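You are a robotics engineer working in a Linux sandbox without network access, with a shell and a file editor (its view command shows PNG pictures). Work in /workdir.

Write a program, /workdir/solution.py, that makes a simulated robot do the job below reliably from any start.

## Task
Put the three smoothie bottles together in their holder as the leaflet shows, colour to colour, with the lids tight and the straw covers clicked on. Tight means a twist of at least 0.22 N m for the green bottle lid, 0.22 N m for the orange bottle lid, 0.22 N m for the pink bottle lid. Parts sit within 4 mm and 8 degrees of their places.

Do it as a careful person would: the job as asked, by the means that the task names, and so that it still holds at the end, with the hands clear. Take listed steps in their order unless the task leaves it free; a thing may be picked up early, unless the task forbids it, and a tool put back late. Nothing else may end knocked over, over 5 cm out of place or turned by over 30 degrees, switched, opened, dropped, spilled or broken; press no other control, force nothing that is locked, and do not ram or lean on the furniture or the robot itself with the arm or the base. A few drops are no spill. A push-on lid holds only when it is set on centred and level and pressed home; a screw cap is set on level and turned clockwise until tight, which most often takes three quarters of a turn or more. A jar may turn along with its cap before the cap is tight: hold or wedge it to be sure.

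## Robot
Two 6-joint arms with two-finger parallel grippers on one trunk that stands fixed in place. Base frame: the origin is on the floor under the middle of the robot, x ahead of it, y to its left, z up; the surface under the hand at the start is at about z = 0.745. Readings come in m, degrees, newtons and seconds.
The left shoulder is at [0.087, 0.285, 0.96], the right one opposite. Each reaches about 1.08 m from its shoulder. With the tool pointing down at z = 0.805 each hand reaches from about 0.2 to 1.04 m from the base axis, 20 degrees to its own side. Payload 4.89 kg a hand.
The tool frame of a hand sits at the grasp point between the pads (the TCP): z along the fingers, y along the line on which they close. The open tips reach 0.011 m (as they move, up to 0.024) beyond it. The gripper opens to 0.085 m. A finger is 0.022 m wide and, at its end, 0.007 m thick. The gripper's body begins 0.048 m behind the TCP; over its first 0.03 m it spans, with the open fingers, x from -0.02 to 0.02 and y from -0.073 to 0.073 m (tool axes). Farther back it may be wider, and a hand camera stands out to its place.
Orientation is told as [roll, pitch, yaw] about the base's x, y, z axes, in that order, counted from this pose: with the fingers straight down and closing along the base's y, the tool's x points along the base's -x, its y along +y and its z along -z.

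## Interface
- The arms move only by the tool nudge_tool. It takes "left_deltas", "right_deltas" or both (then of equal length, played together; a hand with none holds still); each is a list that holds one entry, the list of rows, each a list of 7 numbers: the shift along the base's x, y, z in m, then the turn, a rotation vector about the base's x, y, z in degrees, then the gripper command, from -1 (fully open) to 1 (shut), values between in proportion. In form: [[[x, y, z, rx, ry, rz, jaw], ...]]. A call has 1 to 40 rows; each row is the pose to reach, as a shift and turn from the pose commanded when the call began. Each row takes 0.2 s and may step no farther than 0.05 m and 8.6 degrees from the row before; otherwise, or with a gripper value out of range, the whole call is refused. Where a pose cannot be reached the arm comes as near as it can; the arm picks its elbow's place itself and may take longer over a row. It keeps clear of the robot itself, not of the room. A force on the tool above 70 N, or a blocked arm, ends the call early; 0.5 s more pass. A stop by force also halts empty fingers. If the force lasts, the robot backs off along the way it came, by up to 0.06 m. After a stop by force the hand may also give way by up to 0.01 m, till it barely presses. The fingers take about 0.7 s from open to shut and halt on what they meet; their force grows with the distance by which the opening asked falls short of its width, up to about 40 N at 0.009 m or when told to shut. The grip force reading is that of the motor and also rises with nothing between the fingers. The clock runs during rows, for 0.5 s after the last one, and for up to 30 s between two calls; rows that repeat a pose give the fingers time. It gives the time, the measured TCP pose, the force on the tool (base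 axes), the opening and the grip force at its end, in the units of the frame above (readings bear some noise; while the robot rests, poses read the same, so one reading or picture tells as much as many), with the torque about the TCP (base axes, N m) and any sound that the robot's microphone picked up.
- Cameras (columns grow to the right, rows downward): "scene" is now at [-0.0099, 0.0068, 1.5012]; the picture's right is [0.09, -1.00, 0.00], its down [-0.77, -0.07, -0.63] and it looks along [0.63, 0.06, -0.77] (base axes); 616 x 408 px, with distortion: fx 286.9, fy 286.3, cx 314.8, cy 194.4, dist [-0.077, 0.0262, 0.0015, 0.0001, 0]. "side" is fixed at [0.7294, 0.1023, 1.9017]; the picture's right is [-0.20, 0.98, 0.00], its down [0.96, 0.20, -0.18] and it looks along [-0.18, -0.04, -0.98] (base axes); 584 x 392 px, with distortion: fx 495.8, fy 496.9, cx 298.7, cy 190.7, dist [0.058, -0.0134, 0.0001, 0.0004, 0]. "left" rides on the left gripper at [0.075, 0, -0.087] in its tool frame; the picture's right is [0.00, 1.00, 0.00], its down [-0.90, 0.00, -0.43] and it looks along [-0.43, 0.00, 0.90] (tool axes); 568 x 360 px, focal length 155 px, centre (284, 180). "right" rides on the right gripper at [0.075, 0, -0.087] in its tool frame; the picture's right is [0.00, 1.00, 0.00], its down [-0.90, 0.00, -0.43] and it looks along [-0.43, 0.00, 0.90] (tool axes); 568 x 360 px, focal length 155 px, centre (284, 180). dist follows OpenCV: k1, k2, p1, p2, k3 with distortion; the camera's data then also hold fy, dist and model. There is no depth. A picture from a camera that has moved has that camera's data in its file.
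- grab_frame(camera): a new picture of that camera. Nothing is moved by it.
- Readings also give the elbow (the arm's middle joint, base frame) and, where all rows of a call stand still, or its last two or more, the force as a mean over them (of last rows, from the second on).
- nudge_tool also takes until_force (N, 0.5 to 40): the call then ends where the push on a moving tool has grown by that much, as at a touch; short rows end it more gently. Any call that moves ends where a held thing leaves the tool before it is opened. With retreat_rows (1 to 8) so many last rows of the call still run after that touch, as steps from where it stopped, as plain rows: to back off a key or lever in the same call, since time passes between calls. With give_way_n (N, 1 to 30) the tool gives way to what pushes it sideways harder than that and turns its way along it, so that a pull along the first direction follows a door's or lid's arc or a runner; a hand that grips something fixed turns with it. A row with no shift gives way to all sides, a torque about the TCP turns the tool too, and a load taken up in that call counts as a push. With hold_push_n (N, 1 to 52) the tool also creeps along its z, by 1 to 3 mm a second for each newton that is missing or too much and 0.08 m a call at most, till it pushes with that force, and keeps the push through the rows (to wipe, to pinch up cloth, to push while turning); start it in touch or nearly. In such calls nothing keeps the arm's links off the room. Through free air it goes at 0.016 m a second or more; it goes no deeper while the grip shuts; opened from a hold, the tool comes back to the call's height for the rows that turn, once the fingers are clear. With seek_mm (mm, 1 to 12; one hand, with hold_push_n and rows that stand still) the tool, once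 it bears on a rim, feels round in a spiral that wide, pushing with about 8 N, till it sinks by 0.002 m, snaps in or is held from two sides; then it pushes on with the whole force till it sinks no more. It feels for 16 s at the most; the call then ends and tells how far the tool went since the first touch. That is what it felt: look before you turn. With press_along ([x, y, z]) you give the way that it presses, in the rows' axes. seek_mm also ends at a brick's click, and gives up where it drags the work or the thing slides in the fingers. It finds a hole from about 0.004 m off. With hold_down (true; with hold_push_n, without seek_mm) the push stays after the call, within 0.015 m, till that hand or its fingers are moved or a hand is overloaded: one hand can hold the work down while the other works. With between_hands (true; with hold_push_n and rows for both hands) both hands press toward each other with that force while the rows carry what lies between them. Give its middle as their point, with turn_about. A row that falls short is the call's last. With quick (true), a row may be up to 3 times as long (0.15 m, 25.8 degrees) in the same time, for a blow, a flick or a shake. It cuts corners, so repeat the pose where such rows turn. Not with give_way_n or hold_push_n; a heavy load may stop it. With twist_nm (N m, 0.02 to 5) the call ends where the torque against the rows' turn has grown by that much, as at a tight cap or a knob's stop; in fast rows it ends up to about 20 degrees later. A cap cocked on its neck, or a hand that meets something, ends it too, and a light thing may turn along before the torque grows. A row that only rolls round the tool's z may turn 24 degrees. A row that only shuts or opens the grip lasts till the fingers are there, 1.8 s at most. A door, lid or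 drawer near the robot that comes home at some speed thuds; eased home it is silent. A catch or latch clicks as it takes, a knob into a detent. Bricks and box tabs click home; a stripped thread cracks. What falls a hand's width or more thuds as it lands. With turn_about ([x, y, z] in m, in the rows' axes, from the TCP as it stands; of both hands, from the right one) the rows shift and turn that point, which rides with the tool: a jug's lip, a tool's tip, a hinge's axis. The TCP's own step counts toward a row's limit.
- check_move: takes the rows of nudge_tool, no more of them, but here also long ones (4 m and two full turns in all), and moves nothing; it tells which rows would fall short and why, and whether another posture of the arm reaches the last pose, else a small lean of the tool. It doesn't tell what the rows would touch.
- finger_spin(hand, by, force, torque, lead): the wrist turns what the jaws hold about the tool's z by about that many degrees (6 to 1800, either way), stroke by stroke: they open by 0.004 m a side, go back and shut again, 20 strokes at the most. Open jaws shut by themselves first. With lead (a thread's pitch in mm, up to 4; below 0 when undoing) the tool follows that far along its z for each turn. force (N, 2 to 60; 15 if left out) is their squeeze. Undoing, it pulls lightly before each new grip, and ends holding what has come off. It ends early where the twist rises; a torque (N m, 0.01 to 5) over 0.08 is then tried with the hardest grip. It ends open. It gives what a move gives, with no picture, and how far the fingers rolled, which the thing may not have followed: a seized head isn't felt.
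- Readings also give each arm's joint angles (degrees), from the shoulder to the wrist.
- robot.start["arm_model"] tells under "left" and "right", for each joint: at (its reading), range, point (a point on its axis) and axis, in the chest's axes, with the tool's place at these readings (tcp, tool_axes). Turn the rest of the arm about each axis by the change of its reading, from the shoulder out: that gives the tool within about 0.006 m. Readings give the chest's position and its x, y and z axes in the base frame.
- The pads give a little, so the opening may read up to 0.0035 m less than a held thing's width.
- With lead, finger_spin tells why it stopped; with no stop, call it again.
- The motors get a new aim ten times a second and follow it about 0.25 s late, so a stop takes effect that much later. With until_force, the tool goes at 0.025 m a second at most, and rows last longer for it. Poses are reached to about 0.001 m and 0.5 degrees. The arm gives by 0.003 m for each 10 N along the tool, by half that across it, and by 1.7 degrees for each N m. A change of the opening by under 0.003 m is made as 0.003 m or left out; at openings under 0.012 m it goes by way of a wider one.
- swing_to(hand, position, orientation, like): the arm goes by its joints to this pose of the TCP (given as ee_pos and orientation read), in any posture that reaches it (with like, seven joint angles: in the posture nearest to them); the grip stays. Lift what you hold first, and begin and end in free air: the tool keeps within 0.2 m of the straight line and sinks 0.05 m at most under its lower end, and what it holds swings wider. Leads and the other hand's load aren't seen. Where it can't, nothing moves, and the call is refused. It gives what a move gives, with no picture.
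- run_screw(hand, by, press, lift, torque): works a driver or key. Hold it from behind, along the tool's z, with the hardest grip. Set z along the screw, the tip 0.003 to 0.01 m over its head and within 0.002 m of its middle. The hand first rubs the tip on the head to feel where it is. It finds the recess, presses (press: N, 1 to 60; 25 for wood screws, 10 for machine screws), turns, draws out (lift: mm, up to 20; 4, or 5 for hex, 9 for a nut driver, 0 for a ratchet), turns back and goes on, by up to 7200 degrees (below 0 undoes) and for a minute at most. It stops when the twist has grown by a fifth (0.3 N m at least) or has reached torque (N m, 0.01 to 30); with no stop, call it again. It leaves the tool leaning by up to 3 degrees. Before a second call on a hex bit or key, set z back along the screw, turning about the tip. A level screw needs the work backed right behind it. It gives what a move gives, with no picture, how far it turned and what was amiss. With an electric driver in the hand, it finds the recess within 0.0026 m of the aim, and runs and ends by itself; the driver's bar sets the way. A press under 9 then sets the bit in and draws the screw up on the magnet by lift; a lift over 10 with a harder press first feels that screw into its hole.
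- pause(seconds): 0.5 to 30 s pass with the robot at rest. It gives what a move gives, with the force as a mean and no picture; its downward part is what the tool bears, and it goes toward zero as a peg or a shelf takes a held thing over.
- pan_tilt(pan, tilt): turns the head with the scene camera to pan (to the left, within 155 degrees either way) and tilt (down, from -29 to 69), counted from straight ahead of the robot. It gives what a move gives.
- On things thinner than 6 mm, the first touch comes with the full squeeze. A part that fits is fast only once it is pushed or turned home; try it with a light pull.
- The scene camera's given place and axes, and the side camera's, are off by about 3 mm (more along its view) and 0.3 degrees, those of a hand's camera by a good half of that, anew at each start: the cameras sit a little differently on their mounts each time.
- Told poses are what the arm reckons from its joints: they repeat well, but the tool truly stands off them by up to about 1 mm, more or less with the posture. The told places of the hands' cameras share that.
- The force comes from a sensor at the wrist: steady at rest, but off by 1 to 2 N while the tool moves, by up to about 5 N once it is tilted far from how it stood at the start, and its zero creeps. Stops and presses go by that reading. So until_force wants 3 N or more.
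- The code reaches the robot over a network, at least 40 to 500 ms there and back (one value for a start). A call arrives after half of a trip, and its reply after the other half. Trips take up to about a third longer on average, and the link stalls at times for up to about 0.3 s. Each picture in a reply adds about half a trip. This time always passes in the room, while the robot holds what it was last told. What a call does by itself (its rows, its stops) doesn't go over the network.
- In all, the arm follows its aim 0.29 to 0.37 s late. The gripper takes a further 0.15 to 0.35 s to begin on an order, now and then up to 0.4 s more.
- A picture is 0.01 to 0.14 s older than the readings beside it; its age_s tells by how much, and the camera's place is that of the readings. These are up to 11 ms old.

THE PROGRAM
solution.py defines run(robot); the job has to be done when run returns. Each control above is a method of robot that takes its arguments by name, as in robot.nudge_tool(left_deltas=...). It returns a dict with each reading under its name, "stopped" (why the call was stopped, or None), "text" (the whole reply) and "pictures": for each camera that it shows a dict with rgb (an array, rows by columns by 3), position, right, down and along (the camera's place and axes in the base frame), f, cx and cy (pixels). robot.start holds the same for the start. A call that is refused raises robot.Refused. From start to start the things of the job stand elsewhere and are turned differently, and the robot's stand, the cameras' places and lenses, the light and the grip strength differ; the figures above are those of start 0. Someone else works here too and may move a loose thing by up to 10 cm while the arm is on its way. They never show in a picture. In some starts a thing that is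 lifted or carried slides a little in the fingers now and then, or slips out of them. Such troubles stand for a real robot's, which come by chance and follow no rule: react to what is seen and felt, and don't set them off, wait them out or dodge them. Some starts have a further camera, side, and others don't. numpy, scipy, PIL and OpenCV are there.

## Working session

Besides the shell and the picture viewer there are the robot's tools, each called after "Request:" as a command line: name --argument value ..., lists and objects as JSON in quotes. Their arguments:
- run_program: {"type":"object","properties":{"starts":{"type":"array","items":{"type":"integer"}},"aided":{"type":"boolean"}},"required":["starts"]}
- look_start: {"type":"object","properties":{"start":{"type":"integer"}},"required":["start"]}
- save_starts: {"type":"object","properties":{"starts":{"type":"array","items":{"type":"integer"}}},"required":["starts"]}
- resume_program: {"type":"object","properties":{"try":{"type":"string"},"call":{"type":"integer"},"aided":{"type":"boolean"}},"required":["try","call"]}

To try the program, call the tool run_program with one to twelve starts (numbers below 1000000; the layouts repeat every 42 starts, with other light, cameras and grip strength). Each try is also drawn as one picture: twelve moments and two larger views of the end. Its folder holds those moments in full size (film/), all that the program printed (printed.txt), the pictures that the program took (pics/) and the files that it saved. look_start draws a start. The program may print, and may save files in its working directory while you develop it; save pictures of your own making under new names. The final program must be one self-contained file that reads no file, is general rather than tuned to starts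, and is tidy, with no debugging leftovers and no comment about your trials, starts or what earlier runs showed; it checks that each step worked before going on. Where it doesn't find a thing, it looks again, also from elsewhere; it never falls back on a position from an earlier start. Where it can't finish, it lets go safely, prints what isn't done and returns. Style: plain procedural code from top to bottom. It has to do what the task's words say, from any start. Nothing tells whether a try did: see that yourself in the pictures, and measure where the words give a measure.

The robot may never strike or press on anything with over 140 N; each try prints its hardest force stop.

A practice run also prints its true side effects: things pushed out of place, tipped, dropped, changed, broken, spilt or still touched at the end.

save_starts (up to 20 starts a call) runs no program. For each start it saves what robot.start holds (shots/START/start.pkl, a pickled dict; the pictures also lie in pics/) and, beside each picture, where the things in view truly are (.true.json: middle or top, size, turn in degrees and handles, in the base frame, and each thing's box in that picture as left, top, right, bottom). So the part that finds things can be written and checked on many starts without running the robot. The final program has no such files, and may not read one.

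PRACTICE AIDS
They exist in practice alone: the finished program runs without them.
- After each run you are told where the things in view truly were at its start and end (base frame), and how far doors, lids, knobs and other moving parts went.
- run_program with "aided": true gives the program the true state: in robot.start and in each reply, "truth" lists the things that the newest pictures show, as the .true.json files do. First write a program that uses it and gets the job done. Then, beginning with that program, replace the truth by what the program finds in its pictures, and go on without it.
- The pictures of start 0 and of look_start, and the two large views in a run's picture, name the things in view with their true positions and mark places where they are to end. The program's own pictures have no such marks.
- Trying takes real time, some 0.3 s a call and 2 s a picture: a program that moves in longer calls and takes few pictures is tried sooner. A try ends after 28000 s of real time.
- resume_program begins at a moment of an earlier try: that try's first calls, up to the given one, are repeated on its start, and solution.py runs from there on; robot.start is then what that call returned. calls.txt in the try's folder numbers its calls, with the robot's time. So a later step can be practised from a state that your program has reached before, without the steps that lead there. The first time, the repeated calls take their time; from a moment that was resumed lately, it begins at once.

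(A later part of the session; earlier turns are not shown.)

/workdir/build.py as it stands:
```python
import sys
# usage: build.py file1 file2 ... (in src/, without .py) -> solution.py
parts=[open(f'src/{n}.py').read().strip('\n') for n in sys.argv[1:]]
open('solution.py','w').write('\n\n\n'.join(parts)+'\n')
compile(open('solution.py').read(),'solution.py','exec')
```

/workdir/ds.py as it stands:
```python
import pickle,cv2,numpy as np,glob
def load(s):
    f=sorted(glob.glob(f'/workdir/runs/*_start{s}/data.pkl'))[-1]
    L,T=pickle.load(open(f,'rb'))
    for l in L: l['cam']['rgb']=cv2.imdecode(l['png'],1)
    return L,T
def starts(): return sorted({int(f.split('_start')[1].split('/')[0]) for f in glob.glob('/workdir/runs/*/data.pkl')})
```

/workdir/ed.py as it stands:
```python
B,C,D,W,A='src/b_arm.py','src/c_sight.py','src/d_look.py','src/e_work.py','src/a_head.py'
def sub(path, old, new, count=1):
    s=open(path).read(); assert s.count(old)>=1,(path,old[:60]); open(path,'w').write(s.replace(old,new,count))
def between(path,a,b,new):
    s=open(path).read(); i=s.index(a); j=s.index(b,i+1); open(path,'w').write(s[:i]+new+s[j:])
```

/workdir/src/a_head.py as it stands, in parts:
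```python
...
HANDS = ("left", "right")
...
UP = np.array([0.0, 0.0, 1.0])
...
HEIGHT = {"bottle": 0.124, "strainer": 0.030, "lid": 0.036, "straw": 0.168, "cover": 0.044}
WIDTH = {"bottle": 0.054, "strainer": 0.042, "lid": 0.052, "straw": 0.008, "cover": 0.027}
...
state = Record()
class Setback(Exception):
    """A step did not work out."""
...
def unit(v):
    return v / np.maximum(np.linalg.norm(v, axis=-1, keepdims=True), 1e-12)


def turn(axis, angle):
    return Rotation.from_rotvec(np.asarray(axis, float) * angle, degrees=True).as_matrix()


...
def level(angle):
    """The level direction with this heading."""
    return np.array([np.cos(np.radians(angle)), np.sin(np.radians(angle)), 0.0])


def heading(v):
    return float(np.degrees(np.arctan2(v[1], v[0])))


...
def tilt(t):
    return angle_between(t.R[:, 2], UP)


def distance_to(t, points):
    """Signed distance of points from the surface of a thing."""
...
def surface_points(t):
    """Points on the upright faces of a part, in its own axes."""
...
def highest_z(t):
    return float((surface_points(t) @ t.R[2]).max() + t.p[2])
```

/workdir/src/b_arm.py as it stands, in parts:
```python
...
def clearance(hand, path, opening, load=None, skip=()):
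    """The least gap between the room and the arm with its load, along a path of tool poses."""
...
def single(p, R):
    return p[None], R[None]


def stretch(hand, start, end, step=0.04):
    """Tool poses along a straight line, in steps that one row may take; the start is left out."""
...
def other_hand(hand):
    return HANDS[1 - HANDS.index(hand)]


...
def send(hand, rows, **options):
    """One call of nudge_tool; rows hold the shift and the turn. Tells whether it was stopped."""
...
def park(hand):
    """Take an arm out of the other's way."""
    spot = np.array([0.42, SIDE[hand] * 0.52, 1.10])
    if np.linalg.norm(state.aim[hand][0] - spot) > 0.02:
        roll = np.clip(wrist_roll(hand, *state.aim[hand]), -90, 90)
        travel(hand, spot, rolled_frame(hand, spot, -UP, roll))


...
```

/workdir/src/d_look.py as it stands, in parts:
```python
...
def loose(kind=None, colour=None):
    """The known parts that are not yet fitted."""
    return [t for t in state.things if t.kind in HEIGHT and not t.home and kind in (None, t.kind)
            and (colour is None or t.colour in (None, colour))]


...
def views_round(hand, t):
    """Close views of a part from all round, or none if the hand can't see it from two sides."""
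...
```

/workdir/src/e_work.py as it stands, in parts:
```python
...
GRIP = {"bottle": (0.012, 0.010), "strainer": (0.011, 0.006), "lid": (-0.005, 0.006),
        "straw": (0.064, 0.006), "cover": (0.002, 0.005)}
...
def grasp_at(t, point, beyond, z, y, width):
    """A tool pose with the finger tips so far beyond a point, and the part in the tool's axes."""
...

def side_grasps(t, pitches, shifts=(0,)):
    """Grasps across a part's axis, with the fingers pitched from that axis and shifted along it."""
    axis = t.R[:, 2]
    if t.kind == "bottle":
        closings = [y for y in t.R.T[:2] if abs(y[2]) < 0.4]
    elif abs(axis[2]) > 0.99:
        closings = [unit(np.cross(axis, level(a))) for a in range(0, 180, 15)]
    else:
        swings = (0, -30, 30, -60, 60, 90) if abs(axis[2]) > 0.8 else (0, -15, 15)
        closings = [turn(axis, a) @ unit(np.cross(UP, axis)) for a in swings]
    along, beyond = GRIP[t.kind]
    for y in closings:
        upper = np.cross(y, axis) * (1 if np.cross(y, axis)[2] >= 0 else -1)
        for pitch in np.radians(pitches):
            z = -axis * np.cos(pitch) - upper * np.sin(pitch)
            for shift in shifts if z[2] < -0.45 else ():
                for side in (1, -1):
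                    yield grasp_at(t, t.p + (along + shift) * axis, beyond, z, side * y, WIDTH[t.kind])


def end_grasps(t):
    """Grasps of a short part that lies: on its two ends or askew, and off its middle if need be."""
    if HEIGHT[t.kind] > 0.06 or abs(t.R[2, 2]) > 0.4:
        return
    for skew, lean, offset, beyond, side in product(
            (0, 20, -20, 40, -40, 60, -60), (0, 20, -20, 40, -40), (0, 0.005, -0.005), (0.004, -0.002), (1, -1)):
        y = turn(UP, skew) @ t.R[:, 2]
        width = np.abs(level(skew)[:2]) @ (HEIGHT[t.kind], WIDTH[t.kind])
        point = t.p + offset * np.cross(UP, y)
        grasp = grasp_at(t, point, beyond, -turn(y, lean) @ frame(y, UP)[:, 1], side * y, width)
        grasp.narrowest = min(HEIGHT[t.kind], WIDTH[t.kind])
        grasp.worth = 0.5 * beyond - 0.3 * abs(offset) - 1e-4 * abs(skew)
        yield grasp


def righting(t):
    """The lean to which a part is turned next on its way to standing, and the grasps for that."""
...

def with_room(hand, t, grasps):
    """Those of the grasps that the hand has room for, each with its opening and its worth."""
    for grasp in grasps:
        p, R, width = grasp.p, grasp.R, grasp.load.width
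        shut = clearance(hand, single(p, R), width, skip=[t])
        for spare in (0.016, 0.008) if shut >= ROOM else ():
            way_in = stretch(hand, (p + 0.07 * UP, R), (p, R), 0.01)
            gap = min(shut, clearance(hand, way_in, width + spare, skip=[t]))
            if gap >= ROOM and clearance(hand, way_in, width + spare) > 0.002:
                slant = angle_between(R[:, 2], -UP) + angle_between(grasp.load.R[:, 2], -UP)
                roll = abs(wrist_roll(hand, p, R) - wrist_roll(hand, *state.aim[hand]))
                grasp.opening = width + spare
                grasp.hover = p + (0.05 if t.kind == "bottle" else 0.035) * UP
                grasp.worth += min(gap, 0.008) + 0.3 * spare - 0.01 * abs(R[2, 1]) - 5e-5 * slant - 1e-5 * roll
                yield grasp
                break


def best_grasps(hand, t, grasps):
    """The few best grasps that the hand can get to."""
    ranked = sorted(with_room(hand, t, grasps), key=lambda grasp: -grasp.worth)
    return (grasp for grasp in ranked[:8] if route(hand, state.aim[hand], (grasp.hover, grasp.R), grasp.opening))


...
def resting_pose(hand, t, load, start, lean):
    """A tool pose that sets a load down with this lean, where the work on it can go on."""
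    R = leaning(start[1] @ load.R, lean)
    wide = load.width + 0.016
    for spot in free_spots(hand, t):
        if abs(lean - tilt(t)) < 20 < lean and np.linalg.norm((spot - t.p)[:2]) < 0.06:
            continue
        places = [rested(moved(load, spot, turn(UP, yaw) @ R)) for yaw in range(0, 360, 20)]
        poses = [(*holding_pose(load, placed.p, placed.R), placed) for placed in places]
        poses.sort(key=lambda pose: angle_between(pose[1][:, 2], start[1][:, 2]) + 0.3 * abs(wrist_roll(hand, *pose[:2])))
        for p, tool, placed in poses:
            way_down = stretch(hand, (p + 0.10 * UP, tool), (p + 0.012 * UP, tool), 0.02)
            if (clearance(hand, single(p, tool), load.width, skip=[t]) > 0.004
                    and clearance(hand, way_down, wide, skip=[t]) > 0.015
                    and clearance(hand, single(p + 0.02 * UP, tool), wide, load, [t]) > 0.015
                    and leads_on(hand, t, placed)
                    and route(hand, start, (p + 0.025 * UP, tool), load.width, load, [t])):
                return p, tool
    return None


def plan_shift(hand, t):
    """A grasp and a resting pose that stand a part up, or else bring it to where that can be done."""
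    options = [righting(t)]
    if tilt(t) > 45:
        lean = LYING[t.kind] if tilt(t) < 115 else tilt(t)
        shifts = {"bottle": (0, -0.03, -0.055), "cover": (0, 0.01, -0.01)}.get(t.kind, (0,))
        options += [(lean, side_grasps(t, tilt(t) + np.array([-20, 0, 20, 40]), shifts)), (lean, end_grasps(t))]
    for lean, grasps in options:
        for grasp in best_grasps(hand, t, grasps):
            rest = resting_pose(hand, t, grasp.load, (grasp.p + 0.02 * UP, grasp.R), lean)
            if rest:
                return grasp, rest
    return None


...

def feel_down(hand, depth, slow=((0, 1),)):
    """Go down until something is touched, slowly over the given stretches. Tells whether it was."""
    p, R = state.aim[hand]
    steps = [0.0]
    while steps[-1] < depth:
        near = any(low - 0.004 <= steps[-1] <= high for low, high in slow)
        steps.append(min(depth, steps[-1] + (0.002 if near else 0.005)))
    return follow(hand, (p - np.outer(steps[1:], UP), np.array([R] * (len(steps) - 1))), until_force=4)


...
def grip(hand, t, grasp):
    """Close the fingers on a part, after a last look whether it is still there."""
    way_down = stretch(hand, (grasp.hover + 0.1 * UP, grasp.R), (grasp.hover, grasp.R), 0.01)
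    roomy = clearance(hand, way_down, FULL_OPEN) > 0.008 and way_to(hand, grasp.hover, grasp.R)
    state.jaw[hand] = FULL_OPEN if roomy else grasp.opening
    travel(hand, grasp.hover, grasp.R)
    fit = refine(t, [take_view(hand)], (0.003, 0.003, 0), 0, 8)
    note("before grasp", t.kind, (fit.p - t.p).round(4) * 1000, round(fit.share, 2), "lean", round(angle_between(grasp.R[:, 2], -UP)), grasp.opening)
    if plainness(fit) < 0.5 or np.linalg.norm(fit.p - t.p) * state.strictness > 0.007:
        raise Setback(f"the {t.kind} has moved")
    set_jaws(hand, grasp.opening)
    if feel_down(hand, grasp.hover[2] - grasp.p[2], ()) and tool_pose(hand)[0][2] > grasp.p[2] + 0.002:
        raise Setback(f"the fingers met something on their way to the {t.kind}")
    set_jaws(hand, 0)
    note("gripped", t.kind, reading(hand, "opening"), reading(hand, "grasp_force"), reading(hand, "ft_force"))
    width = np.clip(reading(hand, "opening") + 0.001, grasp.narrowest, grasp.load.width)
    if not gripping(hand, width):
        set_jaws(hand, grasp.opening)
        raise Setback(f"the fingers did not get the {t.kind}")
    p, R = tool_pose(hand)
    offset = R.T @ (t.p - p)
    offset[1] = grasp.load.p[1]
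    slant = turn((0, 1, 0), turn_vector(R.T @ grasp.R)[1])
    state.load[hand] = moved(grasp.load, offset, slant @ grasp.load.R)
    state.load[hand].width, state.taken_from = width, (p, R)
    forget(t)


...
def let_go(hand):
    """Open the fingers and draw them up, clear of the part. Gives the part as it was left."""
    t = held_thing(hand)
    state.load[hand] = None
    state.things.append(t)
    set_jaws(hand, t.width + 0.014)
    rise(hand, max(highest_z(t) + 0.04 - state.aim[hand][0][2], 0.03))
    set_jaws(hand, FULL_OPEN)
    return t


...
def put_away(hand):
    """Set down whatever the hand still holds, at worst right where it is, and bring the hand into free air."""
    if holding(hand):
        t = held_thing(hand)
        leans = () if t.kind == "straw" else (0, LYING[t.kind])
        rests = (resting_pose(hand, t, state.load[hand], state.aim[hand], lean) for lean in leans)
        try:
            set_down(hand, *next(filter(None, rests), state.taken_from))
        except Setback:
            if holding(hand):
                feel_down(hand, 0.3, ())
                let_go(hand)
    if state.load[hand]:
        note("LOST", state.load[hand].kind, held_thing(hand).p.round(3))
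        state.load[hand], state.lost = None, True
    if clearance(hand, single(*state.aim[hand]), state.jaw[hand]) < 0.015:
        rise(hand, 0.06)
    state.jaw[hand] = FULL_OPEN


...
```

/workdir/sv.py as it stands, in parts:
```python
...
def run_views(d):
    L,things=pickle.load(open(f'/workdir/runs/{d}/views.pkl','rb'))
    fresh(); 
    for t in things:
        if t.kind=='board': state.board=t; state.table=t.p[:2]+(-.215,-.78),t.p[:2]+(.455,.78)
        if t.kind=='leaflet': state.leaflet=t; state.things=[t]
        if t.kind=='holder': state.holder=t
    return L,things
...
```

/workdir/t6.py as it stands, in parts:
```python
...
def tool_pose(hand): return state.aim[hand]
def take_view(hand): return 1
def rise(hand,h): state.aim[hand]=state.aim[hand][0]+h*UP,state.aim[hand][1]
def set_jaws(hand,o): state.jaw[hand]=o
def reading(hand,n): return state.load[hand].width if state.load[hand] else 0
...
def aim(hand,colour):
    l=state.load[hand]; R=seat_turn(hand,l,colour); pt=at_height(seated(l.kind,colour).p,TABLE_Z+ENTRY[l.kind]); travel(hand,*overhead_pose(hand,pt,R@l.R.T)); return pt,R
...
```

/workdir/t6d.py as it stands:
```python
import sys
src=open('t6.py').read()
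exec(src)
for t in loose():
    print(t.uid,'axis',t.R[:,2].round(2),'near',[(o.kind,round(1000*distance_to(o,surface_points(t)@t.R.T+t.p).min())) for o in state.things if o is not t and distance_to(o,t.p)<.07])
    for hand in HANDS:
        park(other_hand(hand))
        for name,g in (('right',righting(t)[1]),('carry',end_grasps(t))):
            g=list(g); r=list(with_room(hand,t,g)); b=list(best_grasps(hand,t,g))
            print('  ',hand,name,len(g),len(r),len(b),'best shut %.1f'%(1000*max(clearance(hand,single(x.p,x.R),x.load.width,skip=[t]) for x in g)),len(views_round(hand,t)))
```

```bash
cd /workdir; cat >> t6d.py <<'E'
print('leaflet',L.p-H,heading(L.R[:,0]), 'real' if lf else 'random')
E
python t6d.py 2 1 | grep -A5 -E "^bottle|leaflet" | cut -c1-200 | grep -vE "^(strainer|lid|cover|straw)"; python t6d.py 2 7 | grep -A5 -E "^bottle|leaflet" | cut -c1-200 | head -8; python - <<'E'
from sv import *
for d in ('015_start1','015_start7'):
    L,things=run_views(d); print(state.leaflet.p-state.holder.p,heading(state.leaflet.R[:,0]))
E
grep -E "studied bottle orange|before grasp bottle" runs/015_start1/log.txt runs/015_start7/log.txt | cut -c1-200
```

```text
bottle orange [0.305 0.271] tilt 90 axis [-0.97 -0.23  0.  ] near [('leaflet', 22)]
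   left right 10 0 0 best shut -7.0 4
bottle orange [0.292 0.354] tilt 90 axis [-1.    0.03  0.  ] near [('leaflet', 15)]
   left right 10 0 0 best shut 2.8 4
[ 0.3479835 -0.0036597  0.0955   ] 6.705127041722665
[ 0.36236561 -0.05766285  0.0955    ] 0.03339904332922515
runs/015_start1/log.txt:  41  118.6 before grasp bottle [ 0.8 -0.2  0. ] 0.59 lean 0 0.07
runs/015_start1/log.txt:  64  164.0 studied bottle orange left 4 [0.8663 0.3903 0.7729] 90 0.52 dz -1.0
runs/015_start1/log.txt:  66  168.2 before grasp bottle [-0.3 -0.9  0. ] 0.65 lean 3 0.07
runs/015_start1/log.txt: 101  247.5 studied bottle orange left 4 [0.8186 0.4014 0.7773] 98 0.53 dz -0.6
runs/015_start1/log.txt: 103  252.9 before grasp bottle [-0.7  0.3  0. ] 0.64 lean 20 0.07
runs/015_start1/log.txt: 121  289.4 studied bottle orange left 4 [0.7461 0.5597 0.7727] 90 0.47 dz -0.3
runs/015_start1/log.txt: 123  296.4 before grasp bottle [-0.8 -0.6  0. ] 0.66 lean 30 0.07
runs/015_start1/log.txt: 141  336.0 studied bottle orange left 4 [0.7444 0.5594 0.807 ] 0 0.46 dz 0.6
runs/015_start1/log.txt: 143  340.3 before grasp bottle [ 0.1 -0.6  0. ] 0.55 lean 0 0.07
runs/015_start1/log.txt: 168  391.1 before grasp bottle [0.8 0.5 0. ] 0.42 lean 30 0.07
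runs/015_start1/log.txt: 188  436.3 before grasp bottle [ 1.  -0.2  0. ] 0.56 lean 0 0.07
runs/015_start7/log.txt:  40  107.7 before grasp bottle [0.7 0.5 0. ] 0.5 lean 0 0.07
runs/015_start7/log.txt:  66  154.3 studied bottle orange left 4 [0.8546 0.3738 0.7726] 90 0.49 dz 0.1
runs/015_start7/log.txt:  68  158.9 before grasp bottle [-0.1 -0.4  0. ] 0.6 lean 20 0.07
runs/015_start7/log.txt:  86  188.9 studied bottle orange left 4 [0.7452 0.4601 0.7728] 91 0.5 dz 0.4
runs/015_start7/log.txt:  88  195.5 before grasp bottle [-0.2  0.1  0. ] 0.64 lean 38 0.07
runs/015_start7/log.txt: 106  229.5 studied bottle orange left 4 [0.7443 0.4586 0.807 ] 0 0.53 dz 1.4
runs/015_start7/log.txt: 108  231.9 before grasp bottle [-0.3  0.3  0. ] 0.59 lean 0 0.07
runs/015_start7/log.txt: 133  272.9 before grasp bottle [ 0.2 -0.7  0. ] 0.56 lean 0 0.07Traceback (most recent call last):
  File "/workdir/t6d.py", line 10, in <module>
    print('  ',hand,name,len(g),len(r),len(b),'best shut %.1f'%(1000*max(clearance(hand,single(x.p,x.R),x.load.width,skip=[t]) for x in g)),len(views_round(hand,t)))
                                                                     ~~~^^^^^^^^^^^^^^^^^^^^^^^^^^^^^^^^^^^^^^^^^^^^^^^^^^^^^^^^^^^^^^^^^^
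ValueError: max() iterable argument is empty
Traceback (most recent call last):
  File "/workdir/t6d.py", line 10, in <module>
    print('  ',hand,name,len(g),len(r),len(b),'best shut %.1f'%(1000*max(clearance(hand,single(x.p,x.R),x.load.width,skip=[t]) for x in g)),len(views_round(hand,t)))
                                                                     ~~~^^^^^^^^^^^^^^^^^^^^^^^^^^^^^^^^^^^^^^^^^^^^^^^^^^^^^^^^^^^^^^^^^^
ValueError: max() iterable argument is empty
```

```bash
cd /workdir; python - <<'E'
exec(open('/workdir/ed.py').read())
between(W,'def side_grasps(','def end_grasps(','''def side_grasps(t, pitches, shifts=(0,), neck=False):
    """Grasps across a part's axis, with the fingers pitched from that axis and shifted along it."""
    axis = t.R[:, 2]
    if t.kind == "bottle" and not neck:
        closings = [y for y in t.R.T[:2] if abs(y[2]) < 0.4]
    elif abs(axis[2]) > 0.99:
        closings = [unit(np.cross(axis, level(a))) for a in range(0, 180, 15)]
    else:
        swings = (0, -30, 30, -60, 60, 90) if abs(axis[2]) > 0.8 else (0, -15, 15, -30, 30)
        closings = [turn(axis, a) @ unit(np.cross(UP, axis)) for a in swings]
    along, beyond, width = (0.054, 0.008, 0.044) if neck else (*GRIP[t.kind], WIDTH[t.kind])
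    for y, pitch, shift in product(closings, np.radians(pitches), shifts):
        upper = np.cross(y, axis) * (1 if np.cross(y, axis)[2] >= 0 else -1)
        z = -axis * np.cos(pitch) - upper * np.sin(pitch)
        for side in (1, -1) if z[2] < -0.45 else ():
            yield grasp_at(t, t.p + (along + shift) * axis, beyond, z, side * y, width)


''')
sub(W,'''        options += [(lean, side_grasps(t, tilt(t) + np.array([-20, 0, 20, 40]), shifts)), (lean, end_grasps(t))]
''','''        pitches = tilt(t) + np.array([-20, 0, 20, 40, -40])
        last_resort = side_grasps(t, pitches, neck=True) if t.kind == "bottle" else end_grasps(t)
        options += [(lean, side_grasps(t, pitches, shifts)), (lean, last_resort)]
''')
sub(W,'''    if HEIGHT[t.kind] > 0.06 or abs(t.R[2, 2]) > 0.4:''','''    if t.kind == "straw" or abs(t.R[2, 2]) > 0.4:''')
E
python t6.py 2 1 7 | cut -c1-400; cat v/p1.txt | cut -c1-250 | tail -n +8; python build.py a_head b_arm c_sight d_look e_work dev_log
```

```text
1 15 H [0.56 0.12] ['strainer None [0.05  0.402] tilt 79 ', 'bottle orange [0.305 0.271] tilt 90 ', 'straw None [0.145 0.   ] tilt 0 ', 'lid orange [-0.031 -0.219] tilt 0 ', 'cover orange [0.087 0.134] tilt 90 '] {'SETBACK advance bottle orange there is no room to take the bottle': 10} 10s
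[('bottle ', 1), ('bottle ESF', 1), ('bottle F', 3), ('bottle SF', 1), ('cover ', 1), ('cover ESF', 1), ('cover SF', 4), ('lid ', 1), ('lid F', 4), ('lid SF', 1), ('strainer ', 1), ('strainer F', 4), ('strainer SF', 1), ('straw ', 1), ('straw F', 5)]
34 15 H [0.46 0.07] ['cover orange [0.072 0.015] tilt 90 ERSF'] {} 12s
```

```bash
cd /workdir; cat > t6d.py <<'E'
import sys
src=open('t6.py').read()
exec(src)
print('leaflet',L.p-H,heading(L.R[:,0]), 'real' if lf else 'random')
for t in loose():
    if t.kind!=os.environ.get('K',t.kind): continue
    print(t.uid,'axis',t.R[:,2].round(2),'near',[(o.kind,round(1000*distance_to(o,surface_points(t)@t.R.T+t.p).min())) for o in state.things if o is not t and distance_to(o,t.p)<.07])
    for hand in HANDS:
        park(other_hand(hand))
        for name,g in (('right',righting(t)[1]),('neck',side_grasps(t,tilt(t)+np.array([-20,0,20,40,-40]),neck=True)),('carry',end_grasps(t))):
            g=list(g); r=list(with_room(hand,t,g)); b=list(best_grasps(hand,t,g))
            print('  ',hand,name,len(g),len(r),len(b),'best shut %.1f'%(1000*max([clearance(hand,single(x.p,x.R),x.load.width,skip=[t]) for x in g]+[-1])),len(views_round(hand,t)))
E
K=bottle python t6d.py 2 1 | tail -8 | cut -c1-200
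```

```text
leaflet [0.33605552 0.0085591  0.8775    ] 4.666839480159684 random
bottle orange [0.305 0.271] tilt 90 axis [-0.97 -0.23  0.  ] near [('leaflet', 22)]
   left right 10 0 0 best shut -7.0 4
   left neck 50 0 0 best shut 6.1 4
   left carry 420 0 0 best shut -4.9 4
   right right 10 0 0 best shut -1000.0 0
   right neck 50 0 0 best shut -1000.0 0
   right carry 420 0 0 best shut -1000.0 0b_arm:5: RuntimeWarning: invalid value encountered in sqrt
```

```bash
cd /workdir; cat >> t6d.py <<'E'
if os.environ.get('N'):
    t=loose('bottle')[0]; park('right')
    for g in side_grasps(t,tilt(t)+np.array([-20,0,20,40,-40]),neck=True):
        s=clearance('left',single(g.p,g.R),.044,skip=[t])
        if s>0:
            w=stretch('left',(g.p+.07*UP,g.R),(g.p,g.R),.01)
            print(g.R[:,2].round(2),[round(1000*x,1) for x in (s,clearance('left',w,.052,skip=[t]),clearance('left',w,.052),clearance('left',w,.060,skip=[t]),clearance('left',w,.060))])
E
N=1 K=x python t6d.py 2 1 | tail -n +3 | cut -c1-200
```

```text
leaflet [0.33605552 0.0085591  0.8775    ] 4.666839480159684 random
[ 0.39 -0.16 -0.91] [np.float64(0.2), np.float64(-2.3), np.float64(-2.3), np.float64(-5.5), np.float64(-5.5)]
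[ 0.06 -0.25 -0.97] [np.float64(2.3), np.float64(1.3), np.float64(1.3), np.float64(-2.0), np.float64(-2.0)]
[-0.28 -0.31 -0.91] [np.float64(6.1), np.float64(3.4), np.float64(-0.7), np.float64(0.1), np.float64(-1.0)]
[ 0.67 -0.05 -0.74] [np.float64(0.8), np.float64(-2.9), np.float64(-2.9), np.float64(-6.4), np.float64(-6.4)]
[ 0.67 -0.05 -0.74] [np.float64(0.8), np.float64(-2.9), np.float64(-2.9), np.float64(-6.4), np.float64(-6.4)]
[ 0.44 -0.38 -0.81] [np.float64(2.7), np.float64(2.0), np.float64(-2.5), np.float64(1.5), np.float64(0.7)]
[ 0.11 -0.49 -0.87] [np.float64(5.6), np.float64(4.9), np.float64(-2.7), np.float64(4.5), np.float64(1.7)]
[-0.23 -0.54 -0.81] [np.float64(2.7), np.float64(2.0), np.float64(-4.4), np.float64(1.5), np.float64(0.0)]
[-0.23 -0.54 -0.81] [np.float64(2.7), np.float64(2.0), np.float64(-4.4), np.float64(1.5), np.float64(0.0)]
[ 0.71 -0.23 -0.66] [np.float64(1.1), np.float64(0.1), np.float64(-3.8), np.float64(-0.7), np.float64(-1.2)]
[ 0.71 -0.23 -0.66] [np.float64(1.1), np.float64(0.1), np.float64(-3.8), np.float64(-0.7), np.float64(-1.2)]
```

```bash
cd /workdir; python - <<'E'
exec(open('/workdir/ed.py').read())
between(B,'def rise(','def set_jaws(','''def rise(hand, height, way=UP):
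    """Go straight up. This also takes out any strain that a touch has left in the arm."""
    steps = np.linspace(0, height, int(height / 0.04) + 2)[1:]
    stopped = send(hand, [(*(step * way), 0, 0, 0) for step in (*steps, height)])
    state.aim[hand] = tool_pose(hand)
    if stopped:
        raise Setback(f"the {hand} hand was stopped while it rose")


''')
sub(W,'def with_room(','''def way_out(R):
    """The steepest way on which open fingers leave what is between them."""
    return unit(UP - R[2, 1] * R[:, 1])


def with_room(''')
sub(W,'way_in = stretch(hand, (p + 0.07 * UP, R), (p, R), 0.01)','way_in = stretch(hand, (p + 0.07 * way_out(R), R), (p, R), 0.01)')
sub(W,'grasp.hover = p + (0.05 if t.kind == "bottle" else 0.035) * UP','grasp.hover = p + (0.05 if t.kind == "bottle" else 0.035) * way_out(R)')
sub(W,'def feel_down(hand, depth, slow=((0, 1),)):','def feel_down(hand, depth, slow=(), up=UP):')
sub(W,'np.outer(steps[1:], UP)','np.outer(steps[1:], up)')
sub(W,'feel_down(hand, 0.3, ())','feel_down(hand, 0.3)')
sub(W,'''    if feel_down(hand, grasp.hover[2] - grasp.p[2], ()) and tool_pose(hand)[0][2] > grasp.p[2] + 0.002:''','''    touched = feel_down(hand, np.linalg.norm(grasp.hover - grasp.p), up=way_out(grasp.R))
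    if touched and tool_pose(hand)[0][2] > grasp.p[2] + 0.002:''')
sub(W,'''    rise(hand, max(highest_z(t) + 0.04 - state.aim[hand][0][2], 0.03))''','''    p, R = state.aim[hand]
    rise(hand, max(highest_z(t) + 0.04 - p[2], 0.03), way_out(R))''')
sub(W,'way_down = stretch(hand, (p + 0.10 * UP, tool), (p + 0.012 * UP, tool), 0.02)','way_down = stretch(hand, (p + 0.10 * way_out(tool), tool), (p + 0.012 * UP, tool), 0.02)')
sub('t6.py','def rise(hand,h): state.aim[hand]=state.aim[hand][0]+h*UP','def rise(hand,h,w=UP): state.aim[hand]=state.aim[hand][0]+h*w')
E
pkill -f t6.py; sleep 1; pkill -f t6.py; sleep 1; pkill -f t6.py; python t6.py 2 1 7 | cut -c1-400; python build.py a_head b_arm c_sight d_look e_work dev_log;  (for s in 3 4 5 6; do python t6.py $s $(seq 0 41); done > v/p1.txt 2>&1 &)
```

```text
[('bottle ESF', 2), ('bottle F', 3), ('bottle SF', 1), ('cover ESF', 1), ('cover RSF', 1), ('cover SF', 4), ('lid F', 5), ('lid SF', 1), ('strainer F', 4), ('strainer SF', 2), ('straw F', 6)]
```

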